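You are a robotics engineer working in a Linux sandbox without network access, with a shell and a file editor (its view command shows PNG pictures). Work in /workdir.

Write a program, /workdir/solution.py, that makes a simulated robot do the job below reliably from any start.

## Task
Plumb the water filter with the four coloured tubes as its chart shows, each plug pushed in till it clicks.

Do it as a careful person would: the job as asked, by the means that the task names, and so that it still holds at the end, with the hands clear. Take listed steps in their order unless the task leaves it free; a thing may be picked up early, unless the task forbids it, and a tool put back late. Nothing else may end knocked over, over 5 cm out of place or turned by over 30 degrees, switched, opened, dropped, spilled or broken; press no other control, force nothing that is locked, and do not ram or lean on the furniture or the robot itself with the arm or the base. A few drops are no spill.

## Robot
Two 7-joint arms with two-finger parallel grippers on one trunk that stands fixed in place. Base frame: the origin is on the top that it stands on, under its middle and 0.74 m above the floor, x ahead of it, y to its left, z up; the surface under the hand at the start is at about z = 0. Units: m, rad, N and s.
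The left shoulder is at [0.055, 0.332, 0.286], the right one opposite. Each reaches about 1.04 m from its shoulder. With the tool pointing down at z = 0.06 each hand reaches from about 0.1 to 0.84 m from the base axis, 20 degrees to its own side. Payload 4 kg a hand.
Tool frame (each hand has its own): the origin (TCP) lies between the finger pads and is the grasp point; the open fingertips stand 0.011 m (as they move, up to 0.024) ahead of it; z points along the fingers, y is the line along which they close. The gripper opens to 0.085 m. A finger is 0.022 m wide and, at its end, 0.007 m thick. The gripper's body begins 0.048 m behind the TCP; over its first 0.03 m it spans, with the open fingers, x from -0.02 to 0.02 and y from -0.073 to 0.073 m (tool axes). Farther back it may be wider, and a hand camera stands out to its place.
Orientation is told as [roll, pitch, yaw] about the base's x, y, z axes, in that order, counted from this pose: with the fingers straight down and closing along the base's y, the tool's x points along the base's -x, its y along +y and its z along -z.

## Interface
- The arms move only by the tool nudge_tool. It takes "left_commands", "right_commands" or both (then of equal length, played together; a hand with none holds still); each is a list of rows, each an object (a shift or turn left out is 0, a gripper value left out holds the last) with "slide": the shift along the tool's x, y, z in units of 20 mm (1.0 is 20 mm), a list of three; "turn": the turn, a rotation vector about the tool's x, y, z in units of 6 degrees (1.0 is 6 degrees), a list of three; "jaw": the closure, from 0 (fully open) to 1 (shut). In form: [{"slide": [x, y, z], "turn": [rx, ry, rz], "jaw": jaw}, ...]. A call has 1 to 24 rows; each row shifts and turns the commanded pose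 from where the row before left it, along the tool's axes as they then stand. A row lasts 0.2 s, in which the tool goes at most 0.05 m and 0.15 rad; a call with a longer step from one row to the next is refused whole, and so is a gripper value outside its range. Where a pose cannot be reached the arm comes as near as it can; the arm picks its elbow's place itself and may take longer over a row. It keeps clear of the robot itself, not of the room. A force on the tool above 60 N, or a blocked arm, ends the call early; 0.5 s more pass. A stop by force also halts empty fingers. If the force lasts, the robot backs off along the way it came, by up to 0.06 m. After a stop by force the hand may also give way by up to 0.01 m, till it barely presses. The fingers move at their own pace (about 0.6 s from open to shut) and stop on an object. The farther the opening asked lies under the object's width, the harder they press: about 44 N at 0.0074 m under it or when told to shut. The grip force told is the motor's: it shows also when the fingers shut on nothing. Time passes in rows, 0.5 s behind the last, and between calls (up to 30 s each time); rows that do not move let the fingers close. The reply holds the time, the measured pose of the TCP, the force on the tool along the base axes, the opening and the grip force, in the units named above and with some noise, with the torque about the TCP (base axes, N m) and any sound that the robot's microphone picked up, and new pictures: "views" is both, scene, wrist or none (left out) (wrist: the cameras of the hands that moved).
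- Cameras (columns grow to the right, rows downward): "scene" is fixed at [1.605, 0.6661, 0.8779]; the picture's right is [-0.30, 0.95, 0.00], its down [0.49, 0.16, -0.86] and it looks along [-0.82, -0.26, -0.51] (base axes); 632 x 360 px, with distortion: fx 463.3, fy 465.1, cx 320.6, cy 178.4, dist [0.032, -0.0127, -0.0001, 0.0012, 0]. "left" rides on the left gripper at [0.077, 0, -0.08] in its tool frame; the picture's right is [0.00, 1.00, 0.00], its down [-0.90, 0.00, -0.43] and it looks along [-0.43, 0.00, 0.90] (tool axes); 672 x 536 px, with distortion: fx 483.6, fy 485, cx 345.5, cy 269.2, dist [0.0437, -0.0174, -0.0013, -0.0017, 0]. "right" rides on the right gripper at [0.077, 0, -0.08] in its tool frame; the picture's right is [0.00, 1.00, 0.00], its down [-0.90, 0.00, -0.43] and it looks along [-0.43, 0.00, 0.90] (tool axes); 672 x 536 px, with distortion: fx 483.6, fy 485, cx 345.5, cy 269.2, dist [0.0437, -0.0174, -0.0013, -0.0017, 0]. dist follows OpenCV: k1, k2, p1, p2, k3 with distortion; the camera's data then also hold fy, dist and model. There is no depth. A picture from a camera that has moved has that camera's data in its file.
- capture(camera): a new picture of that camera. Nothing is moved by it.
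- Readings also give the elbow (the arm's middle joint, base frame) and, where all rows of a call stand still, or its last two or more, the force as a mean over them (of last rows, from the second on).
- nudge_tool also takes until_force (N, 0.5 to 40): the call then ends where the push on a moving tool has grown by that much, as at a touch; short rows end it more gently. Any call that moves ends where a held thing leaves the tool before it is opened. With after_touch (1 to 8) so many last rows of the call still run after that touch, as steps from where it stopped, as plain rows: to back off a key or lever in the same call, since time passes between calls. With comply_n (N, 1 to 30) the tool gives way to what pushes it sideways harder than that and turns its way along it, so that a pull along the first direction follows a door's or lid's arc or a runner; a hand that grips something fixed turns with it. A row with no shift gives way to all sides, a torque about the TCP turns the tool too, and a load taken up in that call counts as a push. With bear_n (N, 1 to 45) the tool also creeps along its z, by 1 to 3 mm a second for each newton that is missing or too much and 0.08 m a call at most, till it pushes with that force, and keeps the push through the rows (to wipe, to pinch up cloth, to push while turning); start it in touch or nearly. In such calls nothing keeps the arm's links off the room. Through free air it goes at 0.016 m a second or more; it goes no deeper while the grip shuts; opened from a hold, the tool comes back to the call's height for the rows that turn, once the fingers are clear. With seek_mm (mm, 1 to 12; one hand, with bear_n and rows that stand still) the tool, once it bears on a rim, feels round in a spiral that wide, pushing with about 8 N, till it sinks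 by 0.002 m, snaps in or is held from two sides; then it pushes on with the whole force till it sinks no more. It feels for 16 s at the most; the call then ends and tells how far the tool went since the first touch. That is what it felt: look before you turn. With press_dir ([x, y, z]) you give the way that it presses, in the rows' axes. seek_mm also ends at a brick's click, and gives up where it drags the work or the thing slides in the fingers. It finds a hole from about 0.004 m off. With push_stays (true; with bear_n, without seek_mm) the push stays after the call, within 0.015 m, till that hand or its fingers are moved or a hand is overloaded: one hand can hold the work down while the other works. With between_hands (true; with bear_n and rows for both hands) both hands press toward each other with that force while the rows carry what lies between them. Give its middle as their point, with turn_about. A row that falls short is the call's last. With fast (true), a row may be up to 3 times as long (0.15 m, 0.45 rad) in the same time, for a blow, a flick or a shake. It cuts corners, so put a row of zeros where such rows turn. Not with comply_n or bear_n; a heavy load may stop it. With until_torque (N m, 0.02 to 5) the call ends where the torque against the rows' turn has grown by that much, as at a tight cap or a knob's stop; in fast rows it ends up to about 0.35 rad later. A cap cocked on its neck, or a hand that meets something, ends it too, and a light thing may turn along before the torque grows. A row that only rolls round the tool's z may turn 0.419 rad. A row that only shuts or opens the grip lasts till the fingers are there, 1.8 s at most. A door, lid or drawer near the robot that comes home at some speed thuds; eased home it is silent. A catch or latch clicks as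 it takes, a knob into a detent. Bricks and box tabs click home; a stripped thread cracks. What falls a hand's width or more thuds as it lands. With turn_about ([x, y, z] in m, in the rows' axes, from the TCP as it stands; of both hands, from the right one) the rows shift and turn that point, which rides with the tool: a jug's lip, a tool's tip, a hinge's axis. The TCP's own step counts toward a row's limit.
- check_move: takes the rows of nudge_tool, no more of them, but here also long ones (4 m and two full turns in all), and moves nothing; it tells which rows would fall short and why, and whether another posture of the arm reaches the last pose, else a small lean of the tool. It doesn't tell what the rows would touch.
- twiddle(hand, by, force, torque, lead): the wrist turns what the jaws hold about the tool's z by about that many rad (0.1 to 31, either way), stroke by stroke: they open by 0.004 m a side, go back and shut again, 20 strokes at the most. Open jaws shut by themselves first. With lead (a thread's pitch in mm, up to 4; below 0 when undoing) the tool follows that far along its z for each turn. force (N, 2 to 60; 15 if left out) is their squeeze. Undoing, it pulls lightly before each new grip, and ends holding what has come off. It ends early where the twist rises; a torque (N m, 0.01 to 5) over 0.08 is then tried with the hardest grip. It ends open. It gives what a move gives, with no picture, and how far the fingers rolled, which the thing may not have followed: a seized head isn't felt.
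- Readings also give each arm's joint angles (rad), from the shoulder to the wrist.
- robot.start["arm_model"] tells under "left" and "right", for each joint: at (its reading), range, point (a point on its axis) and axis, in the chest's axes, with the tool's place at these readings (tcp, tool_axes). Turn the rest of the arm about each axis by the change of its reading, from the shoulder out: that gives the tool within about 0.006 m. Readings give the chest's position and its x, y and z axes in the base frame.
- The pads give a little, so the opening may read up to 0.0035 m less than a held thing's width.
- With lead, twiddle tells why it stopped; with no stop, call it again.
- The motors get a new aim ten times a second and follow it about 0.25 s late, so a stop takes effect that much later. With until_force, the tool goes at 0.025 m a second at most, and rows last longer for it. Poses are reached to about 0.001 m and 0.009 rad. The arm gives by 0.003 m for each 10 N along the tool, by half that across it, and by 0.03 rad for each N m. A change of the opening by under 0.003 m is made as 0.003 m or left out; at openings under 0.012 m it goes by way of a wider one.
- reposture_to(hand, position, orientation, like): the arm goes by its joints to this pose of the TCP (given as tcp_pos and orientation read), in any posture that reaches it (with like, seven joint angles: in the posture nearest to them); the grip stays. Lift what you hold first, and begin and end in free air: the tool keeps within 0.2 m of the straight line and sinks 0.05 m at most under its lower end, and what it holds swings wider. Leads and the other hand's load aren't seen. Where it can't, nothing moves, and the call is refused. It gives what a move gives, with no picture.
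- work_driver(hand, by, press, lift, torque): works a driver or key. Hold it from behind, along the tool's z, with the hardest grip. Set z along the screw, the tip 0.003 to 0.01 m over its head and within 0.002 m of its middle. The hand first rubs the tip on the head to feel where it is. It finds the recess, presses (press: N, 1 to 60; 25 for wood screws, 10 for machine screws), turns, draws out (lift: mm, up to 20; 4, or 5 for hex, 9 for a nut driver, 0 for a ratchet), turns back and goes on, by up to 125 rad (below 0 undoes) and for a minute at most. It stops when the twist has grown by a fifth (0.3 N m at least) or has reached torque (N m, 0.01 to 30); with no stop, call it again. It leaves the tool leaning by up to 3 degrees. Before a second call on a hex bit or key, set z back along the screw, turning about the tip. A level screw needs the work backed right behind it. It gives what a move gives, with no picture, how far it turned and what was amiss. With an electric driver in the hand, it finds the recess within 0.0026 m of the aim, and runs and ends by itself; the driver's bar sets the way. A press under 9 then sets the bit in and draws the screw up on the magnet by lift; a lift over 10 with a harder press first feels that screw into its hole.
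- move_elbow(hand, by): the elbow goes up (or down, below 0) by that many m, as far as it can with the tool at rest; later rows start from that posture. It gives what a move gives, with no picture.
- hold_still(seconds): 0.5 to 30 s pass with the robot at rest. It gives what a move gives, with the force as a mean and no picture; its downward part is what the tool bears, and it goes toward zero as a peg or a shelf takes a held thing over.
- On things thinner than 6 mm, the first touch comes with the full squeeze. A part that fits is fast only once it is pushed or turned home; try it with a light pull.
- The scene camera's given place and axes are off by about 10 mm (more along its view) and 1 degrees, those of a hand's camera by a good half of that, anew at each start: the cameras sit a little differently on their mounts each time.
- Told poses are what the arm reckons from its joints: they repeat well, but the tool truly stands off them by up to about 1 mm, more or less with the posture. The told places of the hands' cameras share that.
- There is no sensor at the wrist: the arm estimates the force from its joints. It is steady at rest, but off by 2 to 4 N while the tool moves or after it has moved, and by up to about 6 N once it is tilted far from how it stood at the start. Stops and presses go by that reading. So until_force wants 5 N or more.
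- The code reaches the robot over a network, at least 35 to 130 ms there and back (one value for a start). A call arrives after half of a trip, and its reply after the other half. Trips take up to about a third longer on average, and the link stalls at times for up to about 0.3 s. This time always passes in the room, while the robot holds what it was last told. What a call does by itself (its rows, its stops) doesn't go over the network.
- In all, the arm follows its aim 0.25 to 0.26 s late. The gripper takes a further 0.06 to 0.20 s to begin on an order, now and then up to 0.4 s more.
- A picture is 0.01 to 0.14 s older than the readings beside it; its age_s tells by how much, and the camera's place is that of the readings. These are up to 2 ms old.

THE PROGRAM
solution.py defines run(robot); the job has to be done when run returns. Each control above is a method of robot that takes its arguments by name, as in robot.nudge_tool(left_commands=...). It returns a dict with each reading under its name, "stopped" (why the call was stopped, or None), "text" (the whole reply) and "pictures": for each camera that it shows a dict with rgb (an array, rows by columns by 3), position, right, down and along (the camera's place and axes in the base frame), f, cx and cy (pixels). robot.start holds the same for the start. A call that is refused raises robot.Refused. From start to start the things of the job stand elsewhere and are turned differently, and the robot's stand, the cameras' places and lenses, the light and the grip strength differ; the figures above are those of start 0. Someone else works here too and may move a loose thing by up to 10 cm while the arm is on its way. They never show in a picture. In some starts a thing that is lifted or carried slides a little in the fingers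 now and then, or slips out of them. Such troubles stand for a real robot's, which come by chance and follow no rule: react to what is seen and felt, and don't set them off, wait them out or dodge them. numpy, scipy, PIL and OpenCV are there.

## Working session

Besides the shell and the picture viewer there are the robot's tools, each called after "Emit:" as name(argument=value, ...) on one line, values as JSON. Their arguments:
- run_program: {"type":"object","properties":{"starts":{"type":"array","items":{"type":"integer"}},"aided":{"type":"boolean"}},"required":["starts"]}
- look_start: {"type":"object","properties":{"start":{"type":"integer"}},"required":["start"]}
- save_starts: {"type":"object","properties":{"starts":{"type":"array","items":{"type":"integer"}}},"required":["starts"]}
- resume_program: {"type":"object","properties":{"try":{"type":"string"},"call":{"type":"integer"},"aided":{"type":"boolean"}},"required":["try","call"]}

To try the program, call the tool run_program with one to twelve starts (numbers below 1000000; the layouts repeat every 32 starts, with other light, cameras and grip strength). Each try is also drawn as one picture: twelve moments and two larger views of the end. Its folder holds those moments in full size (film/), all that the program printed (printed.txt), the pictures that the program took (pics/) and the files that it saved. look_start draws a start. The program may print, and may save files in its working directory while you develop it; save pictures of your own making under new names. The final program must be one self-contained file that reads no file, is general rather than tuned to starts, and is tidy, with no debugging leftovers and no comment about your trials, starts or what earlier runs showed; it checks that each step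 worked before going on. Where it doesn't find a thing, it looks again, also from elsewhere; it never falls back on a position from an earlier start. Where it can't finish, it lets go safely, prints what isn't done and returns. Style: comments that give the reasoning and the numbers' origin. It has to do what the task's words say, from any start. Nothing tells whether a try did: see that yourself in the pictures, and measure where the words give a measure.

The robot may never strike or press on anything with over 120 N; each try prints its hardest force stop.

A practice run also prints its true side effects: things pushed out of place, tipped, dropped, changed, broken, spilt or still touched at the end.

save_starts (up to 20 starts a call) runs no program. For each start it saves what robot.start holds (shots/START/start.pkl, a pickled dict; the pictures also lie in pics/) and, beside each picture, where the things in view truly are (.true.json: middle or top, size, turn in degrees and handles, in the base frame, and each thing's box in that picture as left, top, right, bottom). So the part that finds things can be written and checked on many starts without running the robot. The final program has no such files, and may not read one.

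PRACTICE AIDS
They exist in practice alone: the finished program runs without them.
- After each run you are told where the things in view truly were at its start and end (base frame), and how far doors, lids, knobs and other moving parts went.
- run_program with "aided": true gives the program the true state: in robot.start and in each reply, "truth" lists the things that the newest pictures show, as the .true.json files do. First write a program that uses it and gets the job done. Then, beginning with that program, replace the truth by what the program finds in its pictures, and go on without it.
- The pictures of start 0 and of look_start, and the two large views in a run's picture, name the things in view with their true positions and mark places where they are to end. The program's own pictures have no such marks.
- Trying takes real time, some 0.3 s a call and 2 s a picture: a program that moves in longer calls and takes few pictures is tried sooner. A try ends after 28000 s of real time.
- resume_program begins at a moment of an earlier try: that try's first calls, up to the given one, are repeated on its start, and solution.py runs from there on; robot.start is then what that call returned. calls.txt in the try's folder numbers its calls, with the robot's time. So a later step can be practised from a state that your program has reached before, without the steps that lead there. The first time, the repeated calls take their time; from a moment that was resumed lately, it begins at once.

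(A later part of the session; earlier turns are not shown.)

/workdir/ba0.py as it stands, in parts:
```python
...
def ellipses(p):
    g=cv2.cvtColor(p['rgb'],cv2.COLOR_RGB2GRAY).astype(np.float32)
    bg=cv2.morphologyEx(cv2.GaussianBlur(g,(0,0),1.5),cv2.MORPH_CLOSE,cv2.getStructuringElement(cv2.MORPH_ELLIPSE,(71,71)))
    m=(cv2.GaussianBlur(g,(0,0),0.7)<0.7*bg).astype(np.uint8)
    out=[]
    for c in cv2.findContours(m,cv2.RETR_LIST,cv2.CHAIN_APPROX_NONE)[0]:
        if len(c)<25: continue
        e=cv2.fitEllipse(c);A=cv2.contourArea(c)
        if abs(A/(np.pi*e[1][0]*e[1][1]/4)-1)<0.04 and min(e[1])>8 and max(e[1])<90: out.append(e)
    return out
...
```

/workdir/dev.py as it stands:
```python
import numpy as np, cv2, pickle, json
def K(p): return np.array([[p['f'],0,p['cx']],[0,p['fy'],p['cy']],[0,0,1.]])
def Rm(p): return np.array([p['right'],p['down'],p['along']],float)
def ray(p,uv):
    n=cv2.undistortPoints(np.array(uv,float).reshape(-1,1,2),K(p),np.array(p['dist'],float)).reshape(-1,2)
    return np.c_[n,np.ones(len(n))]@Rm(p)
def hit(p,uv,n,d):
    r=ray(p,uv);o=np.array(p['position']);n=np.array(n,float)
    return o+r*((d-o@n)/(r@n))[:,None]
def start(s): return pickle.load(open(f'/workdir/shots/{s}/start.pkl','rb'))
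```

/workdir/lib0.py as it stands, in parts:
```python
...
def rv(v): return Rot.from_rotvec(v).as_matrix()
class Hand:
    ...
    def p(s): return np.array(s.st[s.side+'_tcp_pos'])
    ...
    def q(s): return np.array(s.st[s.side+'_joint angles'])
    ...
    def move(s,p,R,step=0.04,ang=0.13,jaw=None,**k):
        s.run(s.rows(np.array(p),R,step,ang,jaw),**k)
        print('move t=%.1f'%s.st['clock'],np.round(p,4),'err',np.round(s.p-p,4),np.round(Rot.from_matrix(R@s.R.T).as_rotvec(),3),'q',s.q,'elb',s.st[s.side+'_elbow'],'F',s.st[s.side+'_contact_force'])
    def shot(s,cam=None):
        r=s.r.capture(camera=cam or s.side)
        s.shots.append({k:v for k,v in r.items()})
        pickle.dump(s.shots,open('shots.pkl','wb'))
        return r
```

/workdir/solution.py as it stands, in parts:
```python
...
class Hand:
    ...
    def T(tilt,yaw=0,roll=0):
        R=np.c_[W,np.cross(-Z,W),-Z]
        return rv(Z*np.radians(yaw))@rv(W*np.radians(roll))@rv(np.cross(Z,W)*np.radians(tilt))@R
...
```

View /workdir/v/a.png

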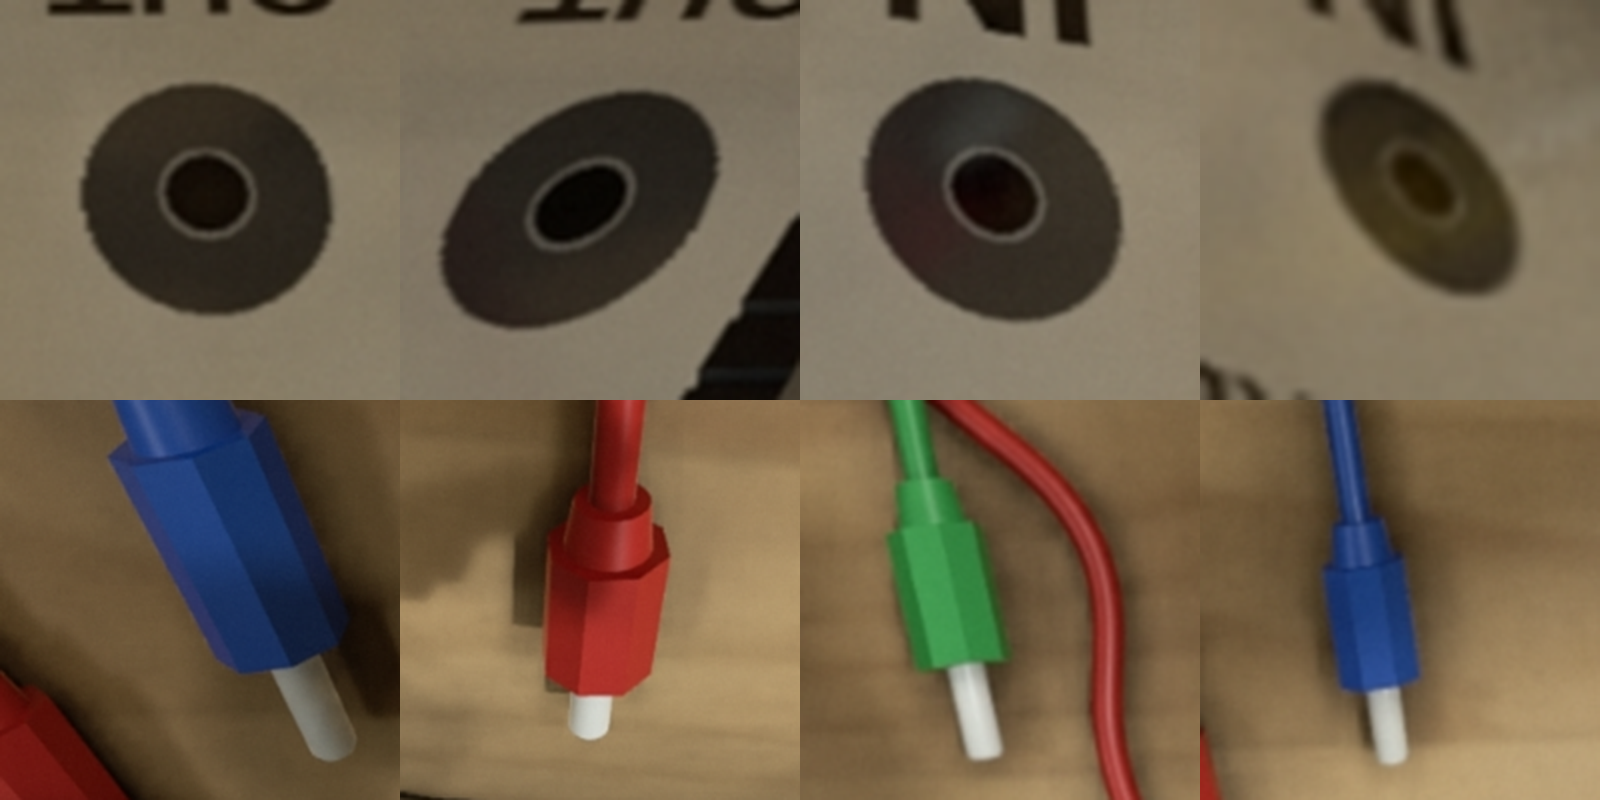

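```bash
cd /workdir; sed -i 's/if abs(A\/(np.pi\*e\[1\]\[0\]\*e\[1\]\[1\]\/4)-1)<0.04 and min(e\[1\])>8 and max(e\[1\])<90/if min(e[1])>8 and abs(A\/(np.pi*e[1][0]*e[1][1]\/4)-1)<0.04 and max(e[1])<90/' ba0.py; python3 ba0.py
```

```text
dict_keys(['position', 'right', 'down', 'along', 'f', 'cx', 'cy', 'fy', 'dist', 'model', 'age_s', 'rgb'])
[array([295., 439.]), array([459., 439.]), array([223., 438.]), array([295., 439.]), array([104., 407.]), array([451., 405.]), array([270., 406.]), array([104., 407.]), array([451., 405.]), array([202., 404.]), array([270., 406.]), array([285., 374.]), array([327., 373.]), array([215., 372.]), array([327., 373.]), array([285., 374.]), array([138., 345.]), array([274., 343.]), array([138., 345.]), array([274., 343.]), array([203., 342.]), array([463., 201.]), array([23., 84.]), array([272.,  54.]), array([186.,  54.]), array([33., 53.]), array([337.,  53.]), array([121.,  54.]), array([423.,  52.]), array([488.,  51.]), array([576.,  49.])]
[[ 0.3925 -0.2858  0.036 ]
 [ 0.4432 -0.3358  0.036 ]
 [ 0.4801 -0.3736  0.036 ]
 [ 0.5289 -0.4233  0.036 ]
 [ 0.5666 -0.4622  0.036 ]
 [ 0.6161 -0.5115  0.036 ]
 [ 0.6539 -0.5498  0.036 ]
 [ 0.7042 -0.6005  0.036 ]]
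47 0.2994915044201327 [-0.0064 -0.0047  0.0024  0.0055  0.0083  0.0018]
48 0.2973480225934827 [-0.0064 -0.0046  0.0024  0.0056  0.0083  0.0017]
48 0.2973465050270019 [-0.0064 -0.0046  0.0024  0.0056  0.0083  0.0017]
[[ 0.3913 -0.2975  0.0375]
 [ 0.4398 -0.3465  0.0376]
 [ 0.4762 -0.3839  0.038 ]
 [ 0.5245 -0.4321  0.0378]
 [ 0.5614 -0.4689  0.0377]
 [ 0.6085 -0.5177  0.0384]
 [ 0.6447 -0.5546  0.0385]
 [ 0.6935 -0.6034  0.0381]]
[0.     0.069  0.1212 0.1894 0.2415 0.3093 0.361  0.43  ] [0.069  0.0522 0.0682 0.0521 0.0678 0.0517 0.069 ] [ 0.     -0.0001  0.0003 -0.0002 -0.0005  0.0002  0.0004 -0.    ]
0 1 [-0.2961  0.2542] [0. 0.] [21.0]
1 7 [-0.1335 -0.0026] [0.1964 0.1875] [21.6, 21.0, 20.9, 21.2, 21.4, 21.1, 21.1]
2 8 [ 0.1249 -0.0128] [0.0882 0.1786] [21.9, 21.2, 21.2, 21.4, 21.5, 21.4, 21.6, 21.8]
4 7 [0.3757 0.2553] [0.132  0.0983] [21.8, 21.3, 21.2, 21.6, 21.6, 21.6, 21.7]
5 4 [-0.6089 -0.1619] [0.1149 0.1743] [21.3, 21.4, 21.7, 21.7]
6 2 [0.3214 0.3316] [0.2864 0.5055] [22.3, 21.8]
7 2 [-0.5235  0.3622] [0.3138 0.147 ] [21.6, 22.0]
8 3 [ 0.1678 -0.3221] [0.0809 0.395 ] [21.9, 21.9, 21.8]
9 2 [-0.0185 -0.046 ] [0.0157 0.0034] [21.9, 21.8]
10 6 [-0.0989 -0.0512] [0.138  0.1616] [21.9, 21.5, 21.3, 21.6, 21.5, 21.8]
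11 6 [ 0.0544 -0.1799] [0.17   0.2139] [21.5, 21.9, 21.8, 21.7, 21.6, 21.6]
```

```bash
cd /workdir; cat > m1.py <<'E'
from dev import *
from scipy.spatial.transform import Rotation as Rot
np.set_printoptions(precision=4,suppress=True,linewidth=160)
S=pickle.load(open('runs/003_start16/shots.pkl','rb'))
P=[s['pictures']['right'] for s in S if 'right' in s['pictures']]
m,X=pickle.load(open('ba0.pkl','rb'))
o=X.mean(0);o[2]=0;U=X[7]-X[0];U[2]=0;U/=np.linalg.norm(U);W=np.array([U[1],-U[0],0]);F=np.c_[W,U,[0,0,1]]
def fix(p):
    R=Rm(p);q=dict(p)
    q['position']=(p['position']+m[:3]@R-o)@F
    R2=Rot.from_rotvec(m[3:]).as_matrix().T@R@F
    q['right'],q['down'],q['along']=R2
    return q
Q=[fix(p) for p in P]
def proj(p,X):
    Xc=(X-p['position'])@Rm(p).T
    return cv2.projectPoints(Xc.reshape(-1,3),np.zeros(3),np.zeros(3),K(p),np.array(p['dist']))[0].reshape(-1,2)
def tri(obs):
    A=np.zeros((3,3));b=np.zeros(3)
    for i,uv in obs:
        r=ray(Q[i],[uv])[0];r/=np.linalg.norm(r);M=np.eye(3)-np.outer(r,r);A+=M;b+=M@Q[i]['position']
    x=np.linalg.solve(A,b)
    return x,[np.round(proj(Q[i],x)[0]-uv,1) for i,uv in obs]
def rect(p,org,e1,e2,n1,n2,res):
    g=org+np.arange(n1)[None,:,None]*res*np.array(e1)+np.arange(n2)[:,None,None]*res*np.array(e2)
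    uv=proj(p,g.reshape(-1,3)).reshape(n2,n1,2).astype(np.float32)
    return cv2.remap(p['rgb'],uv[...,0],uv[...,1],cv2.INTER_CUBIC)
if __name__=='__main__':
    print(o,np.degrees(np.arctan2(W[1],W[0])))
    def cen(i,uv):
        im=Q[i]['rgb'].astype(float);c=im[uv[1],uv[0]]
        mm=(np.linalg.norm(im-c,axis=2)<35).astype(np.uint8)
        n,l,st,ce=cv2.connectedComponentsWithStats(mm);return ce[l[uv[1],uv[0]]]
    for a,b in [((531,342),(532,221)),((536,373),(533,253))]:
        print(tri([(2,cen(2,a)),(3,cen(3,b))]))
    ims=[rect(Q[3],np.array([-0.088,-0.26,0.52]),(0,1,0),(0,0,-1),1040,700,0.0005),rect(Q[2],np.array([0,-0.26,0.1]),(0,1,0),(0,0,-1),1040,220,0.0005)]
    cv2.imwrite('v/a.png',np.vstack(ims)[...,::-1])
    # canister tops, spout
    print('can',tri([(2,(304,262)),(3,(295,145))]))
    print('blk top front',hit(Q[2],[(300,91),(630,86)],[1,0,0],0),'back',hit(Q[2],[(200,166),(612,165)],[0,0,1],0.08))
    print('can edges', hit(Q[3],[(249,100),(341,100),(425,100),(520,100)],[1,0,0],-0.045))
    print('board',hit(Q[3],[(22,200),(583,200),(25,200)],[1,0,0],-0.088))
E
python3 m1.py
```

```text
[ 0.5425 -0.4506  0.    ] -135.35238515381428
(array([-0.0912, -0.1769,  0.25  ]), [array([0., 0.]), array([-0.1,  0. ])])
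(array([-0.0906, -0.1766,  0.2742]), [array([-0.1,  0. ]), array([ 0., -0.])])
can (array([-0.0022, -0.0042,  0.2207]), [array([-0.,  0.]), array([-0.,  0.])])
blk top front [[ 0.      0.0028  0.0771]
 [ 0.     -0.2477  0.0774]] back [[-0.0892  0.1045  0.08  ]
 [-0.0947 -0.2802  0.08  ]]
can edges [[-0.045   0.0319  0.1744]
 [-0.045  -0.0311  0.1744]
 [-0.045  -0.0886  0.1747]
 [-0.045  -0.1534  0.1754]]
board [[-0.088   0.2099  0.2339]
 [-0.088  -0.2145  0.2348]
 [-0.088   0.2077  0.2339]]
```

View /workdir/v/a.png

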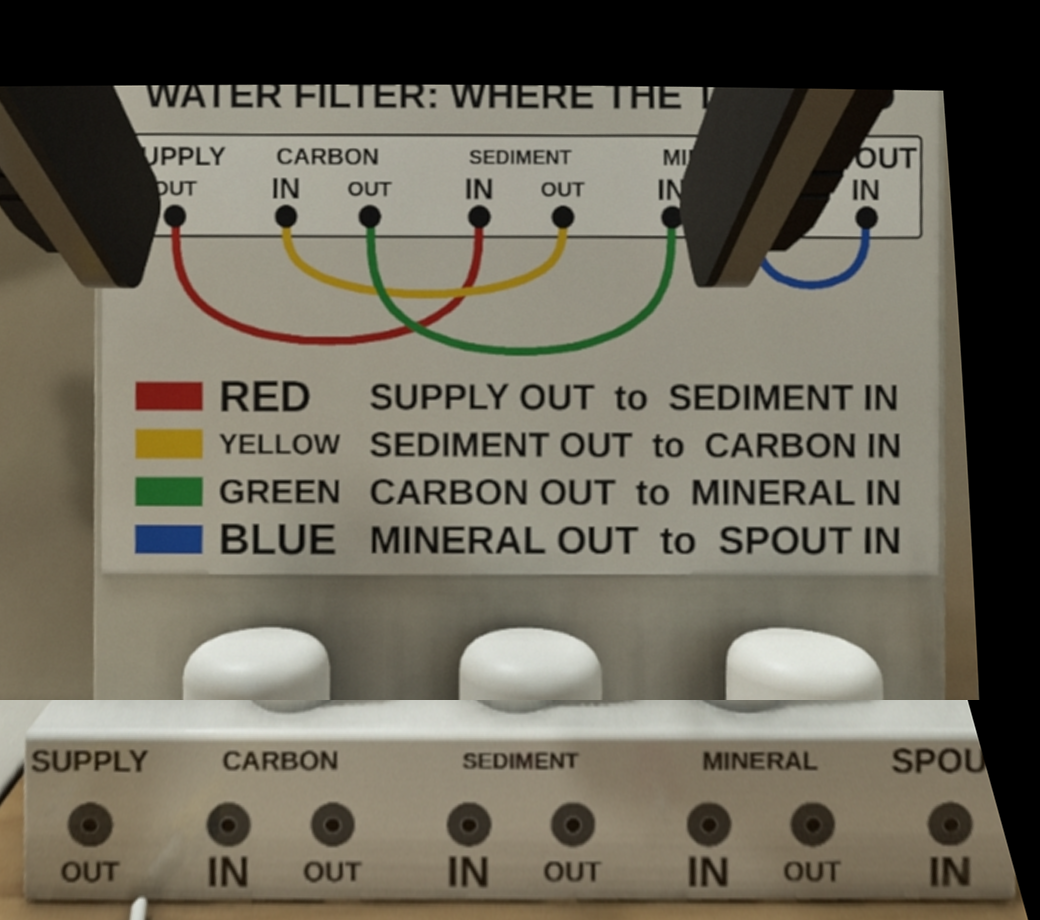

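```bash
cd /workdir; cat > m2.py <<'E'
from m1 import *
ims=[]
for c,yaw,i in [((0.444,-0.507),-38,5),((0.381,-0.458),-38,5),((0.497,-0.511),-34,8),((0.439,-0.634),-38,5)]:
    c=(np.array([*c,0.008])-o)@F
    a=np.radians(yaw+90);d=np.array([np.cos(a),np.sin(a),0])@F;n=np.cross([0,0,1],d)
    print(c,d)
    im=rect(Q[i],c-0.04*d-0.02*n,d,n,800,400,0.0001)
    for k in range(0,800,50): cv2.line(im,(k,380),(k,400 if k!=400 else 0),(255,255,255))
    for k in range(0,400,50): cv2.line(im,(0,k),(20 if k!=200 else 800,k),(255,255,255))
    ims.append(im)
cv2.imwrite('v/a.png',np.vstack([np.hstack(ims[:2]),np.hstack(ims[2:])])[...,::-1])
print(Q[5]['position'])
E
python3 m2.py
```

```text
[ 0.1097 -0.0291  0.008 ] [-0.9918 -0.128   0.    ]
[ 0.1201 -0.1082  0.008 ] [-0.9918 -0.128   0.    ]
[0.0748 0.011  0.008 ] [-0.9804 -0.1968  0.    ]
[0.2025 0.0578 0.008 ] [-0.9918 -0.128   0.    ]
[ 0.1795 -0.0325  0.2937]
```

View /workdir/v/a.png

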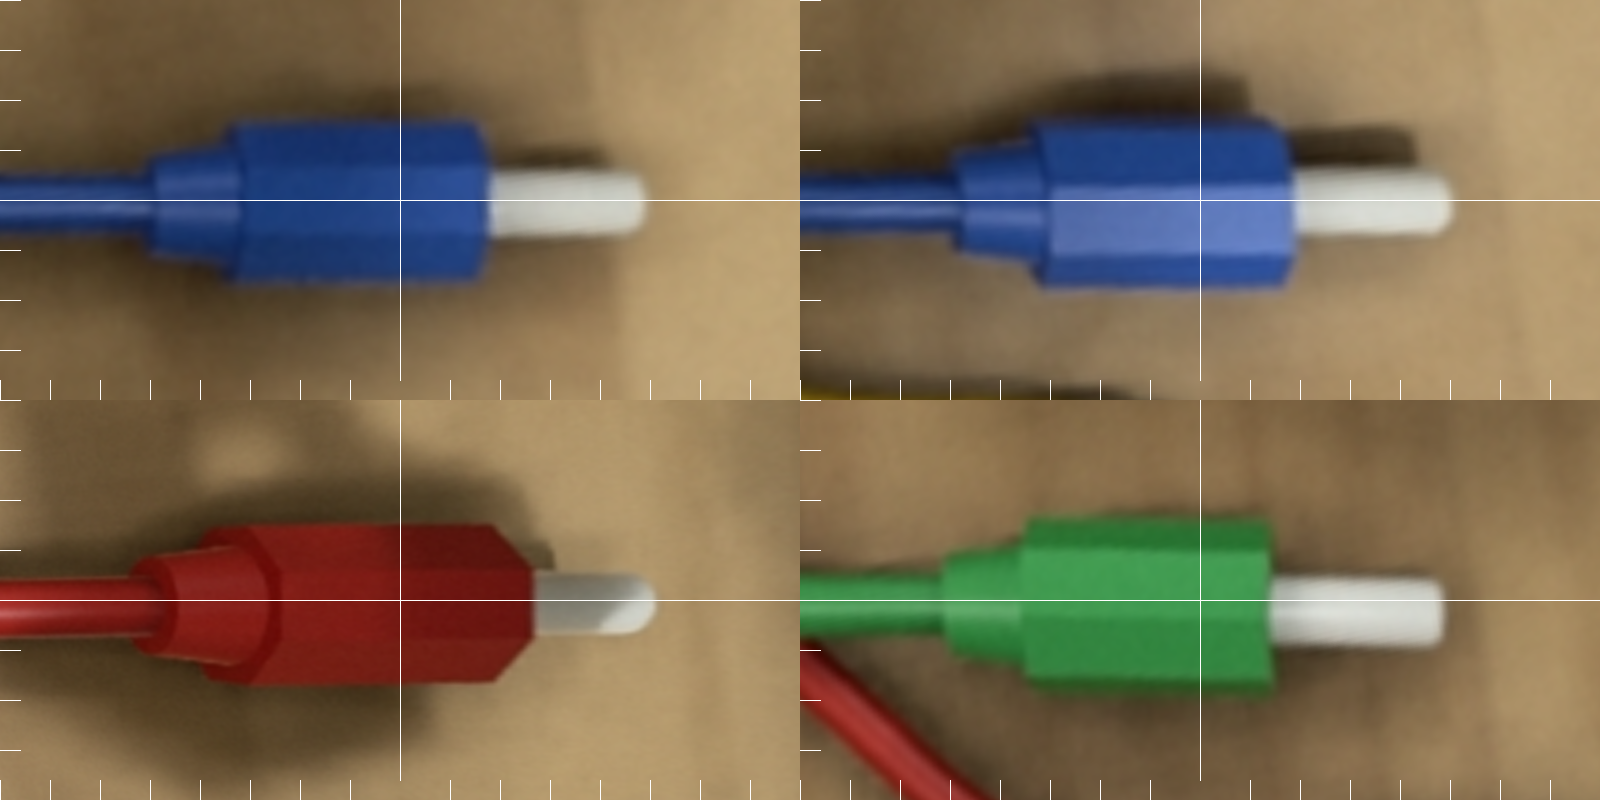

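```bash
cd /workdir; cat lib0.py > solution.py; cat >> solution.py <<'E'
def run(robot):
    h=Hand(robot,'right')
    o=np.array([0.5425,-0.4506,0]);F=rv([0,0,np.radians(-135.35)]);W,U,Z=F.T
    def P(x,y,z): return o+F@[x,y,z]
    def T(tilt,yaw=0,roll=0):
        R=np.c_[W,np.cross(-Z,W),-Z]
        return rv(Z*np.radians(yaw))@rv(W*np.radians(roll))@rv(U*np.radians(tilt))@R
    def jaw(w): return 1-w/0.085
    def say(t): print(t,'tcp',np.round((h.p-o)@F,4),'F',np.round(np.array(h.st['right_contact_force'])@F,1),'w',h.st['right_width'],h.st['right_gripper_force'],h.st['stopped'],{k:v for k,v in h.st.items() if 'sound' in k})
    h.move(P(0.2,-0.05,0.3),T(0),jaw=jaw(0.03))
    h.move(P(0.12,-0.07,0.04),T(0)); say('above'); print(h.st['text'])
    h.move(P(0.12,-0.07,0.015),T(0),step=0.003,until_force=5); say('touch'); print(h.st['text'])
    h.st=robot.hold_still(seconds=0.5); say('still')
    h.move(P(0.12,-0.07,0.06),T(0))
    # plug
    c=np.array([0.1097,-0.0291,0.008]);d=np.array([-0.9918,-0.128,0]);c=c-0.0045*d
    yaw=np.degrees(np.arctan2(-d[1],-d[0]))
    R=T(20,yaw); tip=P(*(c-0.001*d)); tip[2]=0.0053
    g=tip-0.0243*R[:,2]
    h.move(g+[0,0,0.04],R); h.shot()
    h.move(g+[0,0,0.005],R,step=0.02)
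    h.move(g,R,step=0.005); say('down'); h.shot()
    h.run([{'jaw':1.0}]); say('grip'); h.shot()
    Rg=h.R; pg=h.p
    tip_t=Rg.T@(P(*(c+0.029*d))-pg); print('tip in tool',tip_t)
    h.move(pg+[0,0,0.06],R); say('lift'); h.shot()
    R=T(20,0)
    def at(x): return P(x,0.146,0.038)-R@tip_t
    h.move(at(0.04)+[0,0,0.03],R); h.move(at(0.02),R); h.shot(); h.move(at(0.004),R); h.move(at(0.004),R); say('pre'); h.shot()
    for i in range(12):
        h.run([{'slide':list(R.T@(-W)*0.1)},{},{}]); say('in %d'%i)
        if 'click' in h.st['text']: print(h.st['text'])
        if i%3==2: h.shot()
        if np.array(h.st['right_contact_force'])@W>35: break
    print(h.st['text'])
    for i in range(5):
        h.run([{'slide':list(R.T@(W)*0.1)},{},{}]); say('out %d'%i)
        if np.array(h.st['right_contact_force'])@W<-8: break
    h.run([{'jaw':jaw(0.03)}]); say('open'); h.shot()
    h.move(h.p-0.06*R[:,2],R); h.shot()
    h.move(P(0.15,0.1,0.2),T(-10)); h.shot()
E
```

```text
(no output)
```

Emit:
run_program(starts=[16])

```text
start 16: the program ran to its end; ended at 43 s after 47 calls; force stops 0; side effects: none; picture: runs/004_start16/film.png
truly, at the start (base frame, m): red tube middle [0.467, -0.626, 0.004]; red tube plug middle [0.497, -0.511, 0.008], turned -34.0 degrees; red tube plug middle [0.563, -0.555, 0.008], turned -34.0 degrees; yellow tube middle [0.315, -0.432, 0.004]; yellow tube plug middle [0.323, -0.313, 0.008], turned -23.0 degrees; yellow tube plug middle [0.396, -0.345, 0.008], turned -23.0 degrees; green tube middle [0.402, -0.748, 0.003]; green tube plug middle [0.439, -0.634, 0.008], turned -38.0 degrees; green tube plug middle [0.504, -0.684, 0.008], turned -38.0 degrees; blue tube middle [0.343, -0.571, 0.004]; blue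 tube plug middle [0.381, -0.458, 0.008], turned -38.0 degrees; blue tube plug middle [0.444, -0.507, 0.008], turned -38.0 degrees
truly, at the end (base frame, m): red tube middle [0.467, -0.626, 0.004]; red tube plug middle [0.497, -0.511, 0.008], turned -34.0 degrees; red tube plug middle [0.563, -0.555, 0.008], turned -34.0 degrees; yellow tube middle [0.315, -0.432, 0.004]; yellow tube plug middle [0.323, -0.313, 0.008], turned -23.0 degrees; yellow tube plug middle [0.396, -0.345, 0.008], turned -23.0 degrees; green tube middle [0.404, -0.747, 0.003]; green tube plug middle [0.451, -0.638, 0.008], turned -44.0 degrees; green tube plug middle [0.504, -0.684, 0.008], turned -37.0 degrees; blue tube middle [0.487, -0.626, 0.013]; blue tube plug middle [0.423, -0.494, 0.008], turned 8.0 degrees; blue tube plug middle [0.62, -0.566, 0.008], turned -47.0 degrees; chrome dome cover middle [0.776, -0.79, 0.016], turned -45.0 degrees; new cartridge middle [0.725, -0.868, 0.039], turned -45.0 degrees; worn cartridge middle [0.853, -0.755, 0.039], turned -45.0 degrees
9 0.146  0.0574] F [ 1.4  0.3 -0.5] w 0.0156 36.6 None {}
in 2 tcp [0.0369 0.1457 0.057 ] F [ 1.8 -0.8 -0.4] w 0.0156 37.4 None {}
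in 3 tcp [0.0369 0.146  0.057 ] F [ 5.1 -0.5 -0.3] w 0.0156 36.4 None {}
in 4 tcp [0.0369 0.1462 0.0571] F [ 6.8 -1.8  0.4] w 0.0156 37.0 None {}
in 5 tcp [0.0368 0.1462 0.057 ] F [10.1 -2.8  1.1] w 0.0156 36.8 None {}
in 6 tcp [0.0369 0.1466 0.0569] F [11.3 -3.2  1.9] w 0.0156 36.7 None {}
in 7 tcp [0.0367 0.1466 0.0569] F [13.5 -3.2  2.5] w 0.0156 37.1 None {}
in 8 tcp [0.0367 0.1467 0.057 ] F [16.1 -4.4  3.3] w 0.0156 36.4 None {}
in 9 tcp [0.0367 0.1468 0.057 ] F [17.8 -4.8  3.9] w 0.0156 36.6 None {}
in 10 tcp [0.0364 0.1469 0.0573] F [21.3 -5.6  4.7] w 0.0156 36.9 None {}
in 11 tcp [0.0363 0.147  0.0574] F [23.2 -6.3  5.2] w 0.0156 36.8 None {}
clock: 32.6
left_tcp_pos: [0.3754, -0.0233, 0.4598]
left_orientation: [0.0, 0.0, 0.0]
left_contact_force: [-0.1, -0.2, 0.1]
left_mean force: [-0.18, -0.18, 0.11]
left_torque: [0.04, -0.02, -0.01]
left_width: 0.0851
left_gripper_force: 0.0
left_joint angles: [0.876, 0.431, 0.079, 0.812, -0.035, 1.901, 2.325]
left_elbow: [0.1771, 0.1979, 0.6681]
right_tcp_pos: [0.62, -0.5807, 0.0574]
right_orientation: [0.01, -0.328, 0.771]
right_contact_force: [-20.9, -11.8, 5.2]
right_mean force: [-20.89, -11.89, 5.15]
right_torque: [-0.25, 0.18, -0.01]
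right_width: 0.0156
right_gripper_force: 36.8
right_joint angles: [-0.757, 0.96, -0.346, 1.281, -0.052, 0.862, -1.772]
right_elbow: [0.306, -0.5699, 0.5289]
right joints allow a turn about the tool's z of: [1.745, -5.585]
chest position: [0.0001, -0.0001, 0.2858]
chest axes: [[1.0, 0.0, 0.0001], [0.0, 1.0, -0.0001], [-0.0001, 0.0001, 1.0]]
out 0 tcp [0.0363 0.147  0.0573] F [21.5 -5.7  4.5] w 0.0156 36.6 None {}
out 1 tcp [0.0364 0.1469 0.0572] F [18.8 -4.2  3.3] w 0.0156 36.8 None {}
out 2 tcp [0.0364 0.147  0.057 ] F [16.2 -4.5  3.2] w 0.0156 37.1 None {}
out 3 tcp [0.0365 0.147  0.0569] F [13.5 -3.2  2.2] w 0.0156 36.8 None {}
out 4 tcp [0.0366 0.147  0.0568] F [11.9 -2.8  1.9] w 0.0156 36.5 None {}
open tcp [0.0367 0.1472 0.057 ] F [ 1.1 -1.2  0. ] w 0.0304 0.1 None {}
move t=41.1 [ 0.6052 -0.5955  0.1134] err [0.0044 0.0076 0.0001] [-0.006  0.004  0.003] q [-0.801  0.869 -0.361  1.281 -0.091  0.946 -1.742] elb [0.2789, -0.5641, 0.5591] F [-0.1, 0.0, -1.1]
move t=43.0 [ 0.5061 -0.6272  0.2   ] err [ 0.0003 -0.0012 -0.0008] [-0.     0.005 -0.005] q [-0.562  0.66  -0.117  1.29   0.248  1.257 -1.974] elb [0.2748, -0.472, 0.619] F [0.0, -0.2, -0.8]
```

```bash
cd /workdir; grep -v '^left_\|^chest' runs/004_start16/printed.txt | head -70; cat > mont.py <<'E'
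import sys,glob
from PIL import Image,ImageDraw
def mont(files,out,cols=3,scale=1.0,crop=None):
    ims=[Image.open(f).convert('RGB') for f in files]
    if crop: ims=[i.crop(crop) for i in ims]
    w,h=int(ims[0].width*scale),int(ims[0].height*scale)
    W=Image.new('RGB',(w*cols,h*((len(ims)+cols-1)//cols)))
    for i,(im,f) in enumerate(zip(ims,files)):
        im=im.resize((w,h),Image.LANCZOS);ImageDraw.Draw(im).text((4,4),f.split('/')[-1],fill=(255,255,0));W.paste(im,((i%cols)*w,(i//cols)*h))
    W.save(out)
if __name__=='__main__':
    f=sorted(glob.glob(sys.argv[1]));a,b=int(sys.argv[2]),int(sys.argv[3])
    mont(f[a:b],'/workdir/v/a.png',int(sys.argv[4]),float(sys.argv[5]))
E
python3 mont.py 'runs/004_start16/pics/*right.png' 1 13 4 0.7
```

```text
move t=2.0 [ 0.3651 -0.5556  0.3   ] err [ 0.0003 -0.0004 -0.0004] [-0.001 -0.004 -0.005] q [-0.744  0.195 -0.127  1.667  0.028  1.285 -1.747] elb [0.1162, -0.389, 0.699] F [0.1, -0.4, 1.5]
move t=4.0 [ 0.4079 -0.4851  0.04  ] err [ 0.0006  0.0009 -0.0003] [ 0.     0.    -0.001] q [-0.489  0.614 -0.096  2.066  0.124  0.464 -2.061] elb [0.2708, -0.448, 0.6301] F [-0.8, 0.2, 1.8]
above tcp [ 0.1189 -0.0703  0.0397] F [ 0.4 -0.7  1.8] w 0.0297 0.1 None {}
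clock: 4.0
right_tcp_pos: [0.4085, -0.4842, 0.0397]
right_orientation: [0.0, 0.0, 0.78]
right_contact_force: [-0.8, 0.2, 1.8]
right_torque: [-0.13, -0.03, 0.15]
right_width: 0.0297
right_gripper_force: 0.1
right_joint angles: [-0.489, 0.614, -0.096, 2.066, 0.124, 0.464, -2.061]
right_elbow: [0.2708, -0.448, 0.6301]
right joints allow a turn about the tool's z of: [2.269, -6.283]
STOP stopped in row 9 (right hand): the force on the tool changed by as much as was asked; the commanded pose now lies on the row's line, as far along as the tool got
move t=6.2 [ 0.4079 -0.4851  0.015 ] err [0.0007 0.0003 0.0083] [ 0.     0.    -0.001] q [-0.48   0.654 -0.082  2.075  0.124  0.415 -2.059] elb [0.2838, -0.4529, 0.6201] F [-1.2, -0.1, 2.1]
touch tcp [ 0.1193 -0.0698  0.0233] F [ 0.9 -0.8  2.1] w 0.0297 0.0 stopped in row 9 (right hand): the force on the tool changed by as much as was asked; the commanded pose now lies on the row's line, as far along as the tool got {}
clock: 6.2
right_tcp_pos: [0.4086, -0.4848, 0.0233]
right_orientation: [0.0, 0.0, 0.78]
right_contact_force: [-1.2, -0.1, 2.1]
right_torque: [0.01, -0.04, 0.19]
right_width: 0.0297
right_gripper_force: 0.0
right_joint angles: [-0.48, 0.654, -0.082, 2.075, 0.124, 0.415, -2.059]
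right_elbow: [0.2838, -0.4529, 0.6201]
right joints allow a turn about the tool's z of: [2.269, -6.283]
stopped in row 9 (right hand): the force on the tool changed by as much as was asked; the commanded pose now lies on the row's line, as far along as the tool got
still tcp [ 0.1192 -0.0696  0.0233] F [ 0.7 -0.6  1.7] w 0.0297 0.1 None {}
move t=8.1 [ 0.4079 -0.4851  0.06  ] err [-0.0012 -0.0004  0.0005] [ 0.003  0.003 -0.001] q [-0.492  0.562 -0.094  2.061  0.103  0.52  -2.035] elb [0.255, -0.4412, 0.6418] F [-0.3, -1.0, 2.0]
move t=9.4 [ 0.4355 -0.5179  0.0681] err [-0.0001 -0.0001 -0.0007] [-0.004 -0.002  0.008] q [-1.052  0.695 -0.48   1.948 -0.094  0.564 -1.491] elb [0.1869, -0.5651, 0.611] F [-0.7, -0.2, 0.0]
move t=10.4 [ 0.4355 -0.5179  0.0331] err [0.0005 0.0003 0.0004] [-0.005 -0.001 -0.003] q [-1.047  0.777 -0.478  1.958 -0.051  0.48  -1.496] elb [0.2009, -0.587, 0.588] F [-0.8, -1.0, 1.2]
move t=11.4 [ 0.4355 -0.5179  0.0281] err [-0.0003  0.0005 -0.0005] [ 0.006 -0.001 -0.002] q [-1.037  0.784 -0.468  1.97  -0.047  0.452 -1.496] elb [0.2052, -0.5869, 0.586] F [-1.8, -0.5, 1.2]
down tcp [ 0.1233 -0.0279  0.0276] F [ 1.6 -0.9  1.2] w 0.0297 0.1 None {}
grip tcp [ 0.1233 -0.0275  0.0276] F [ 2.5 -0.3  0.5] w 0.0156 36.8 None {}
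tip in tool [-0.02932869 -0.00014671  0.03132717]
move t=13.6 [ 0.4355 -0.5177  0.0876] err [ 0.0002 -0.0006  0.0007] [-0.002  0.001 -0.   ] q [-1.068  0.653 -0.501  1.934 -0.096  0.618 -1.496] elb [0.1761, -0.555, 0.622] F [-1.2, -1.0, -0.5]
lift tcp [ 0.1236 -0.0269  0.0883] F [ 1.6 -0.1 -0.5] w 0.0156 37.0 None {}
move t=15.4 [ 0.5893 -0.6094  0.0874] err [-0.0001 -0.      0.0003] [-0.003  0.     0.004] q [-0.853  0.897 -0.363  1.318 -0.082  0.902 -1.689] elb [0.271, -0.581, 0.5499] F [-0.9, -1.4, 0.9]
move t=16.3 [ 0.6035 -0.5953  0.0574] err [-0.0005  0.0006 -0.0009] [ 0.008  0.001 -0.005] q [-0.82   0.948 -0.375  1.33  -0.049  0.827 -1.719] elb [0.288, -0.583, 0.533] F [-1.7, -0.9, 0.8]
move t=17.3 [ 0.6149 -0.5841  0.0574] err [ 0.0003 -0.0007  0.0006] [-0.001  0.001  0.004] q [-0.792  0.956 -0.37   1.307 -0.059  0.836 -1.745] elb [0.2961, -0.578, 0.5309] F [-0.8, 0.9, -1.3]
move t=18.1 [ 0.6149 -0.5841  0.0574] err [ 0.0002 -0.0005  0.0003] [-0.001  0.001  0.004] q [-0.792  0.955 -0.37   1.309 -0.059  0.836 -1.745] elb [0.2961, -0.578, 0.5309] F [-0.9, 0.5, -1.5]
pre tcp [0.0425 0.1464 0.0577] F [ 0.3 -1.  -1.5] w 0.0156 36.7 None {}
in 0 tcp [0.0403 0.1457 0.0568] F [ 0.7  0.7 -0.2] w 0.0156 36.9 None {}
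in 1 tcp [0.0379 0.146  0.0574] F [ 1.4  0.3 -0.5] w 0.0156 36.6 None {}
in 2 tcp [0.0369 0.1457 0.057 ] F [ 1.8 -0.8 -0.4] w 0.0156 37.4 None {}
in 3 tcp [0.0369 0.146  0.057 ] F [ 5.1 -0.5 -0.3] w 0.0156 36.4 None {}
in 4 tcp [0.0369 0.1462 0.0571] F [ 6.8 -1.8  0.4] w 0.0156 37.0 None {}
in 5 tcp [0.0368 0.1462 0.057 ] F [10.1 -2.8  1.1] w 0.0156 36.8 None {}
in 6 tcp [0.0369 0.1466 0.0569] F [11.3 -3.2  1.9] w 0.0156 36.7 None {}
in 7 tcp [0.0367 0.1466 0.0569] F [13.5 -3.2  2.5] w 0.0156 37.1 None {}
in 8 tcp [0.0367 0.1467 0.057 ] F [16.1 -4.4  3.3] w 0.0156 36.4 None {}
in 9 tcp [0.0367 0.1468 0.057 ] F [17.8 -4.8  3.9] w 0.0156 36.6 None {}
in 10 tcp [0.0364 0.1469 0.0573] F [21.3 -5.6  4.7] w 0.0156 36.9 None {}
in 11 tcp [0.0363 0.147  0.0574] F [23.2 -6.3  5.2] w 0.0156 36.8 None {}
clock: 32.6
right_tcp_pos: [0.62, -0.5807, 0.0574]
right_orientation: [0.01, -0.328, 0.771]
right_contact_force: [-20.9, -11.8, 5.2]
right_mean force: [-20.89, -11.89, 5.15]
right_torque: [-0.25, 0.18, -0.01]
right_width: 0.0156
right_gripper_force: 36.8
right_joint angles: [-0.757, 0.96, -0.346, 1.281, -0.052, 0.862, -1.772]
right_elbow: [0.306, -0.5699, 0.5289]
right joints allow a turn about the tool's z of: [1.745, -5.585]
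out 0 tcp [0.0363 0.147  0.0573] F [21.5 -5.7  4.5] w 0.0156 36.6 None {}
out 1 tcp [0.0364 0.1469 0.0572] F [18.8 -4.2  3.3] w 0.0156 36.8 None {}
out 2 tcp [0.0364 0.147  0.057 ] F [16.2 -4.5  3.2] w 0.0156 37.1 None {}
out 3 tcp [0.0365 0.147  0.0569] F [13.5 -3.2  2.2] w 0.0156 36.8 None {}
out 4 tcp [0.0366 0.147  0.0568] F [11.9 -2.8  1.9] w 0.0156 36.5 None {}
```

View /workdir/v/a.png

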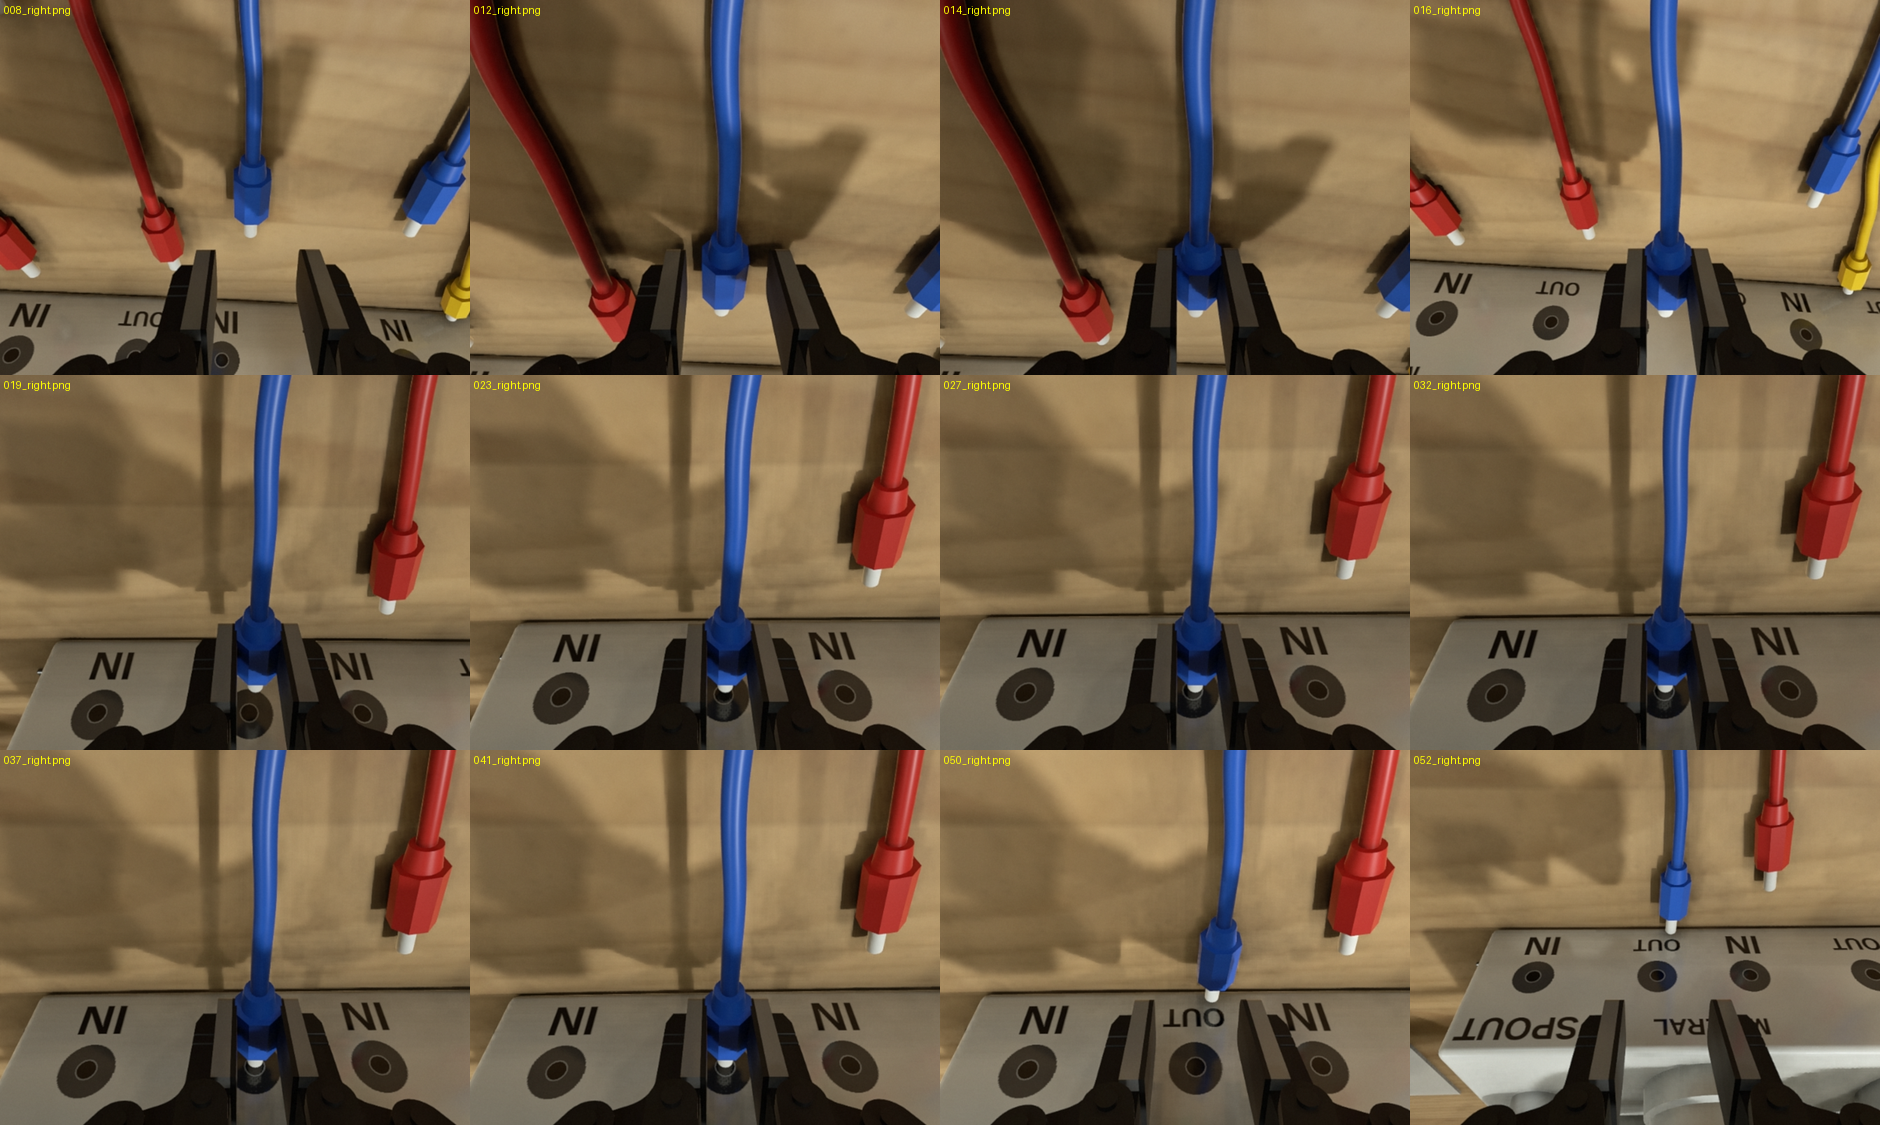

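```bash
cd /workdir; python3 -c "
from mont import *
mont(['runs/004_start16/pics/%03d_right.png'%i for i in (12,14,16,19,23,27,32,41)],'v/a.png',4,4,(310,320,420,510))"
```

```text
(no output)
```

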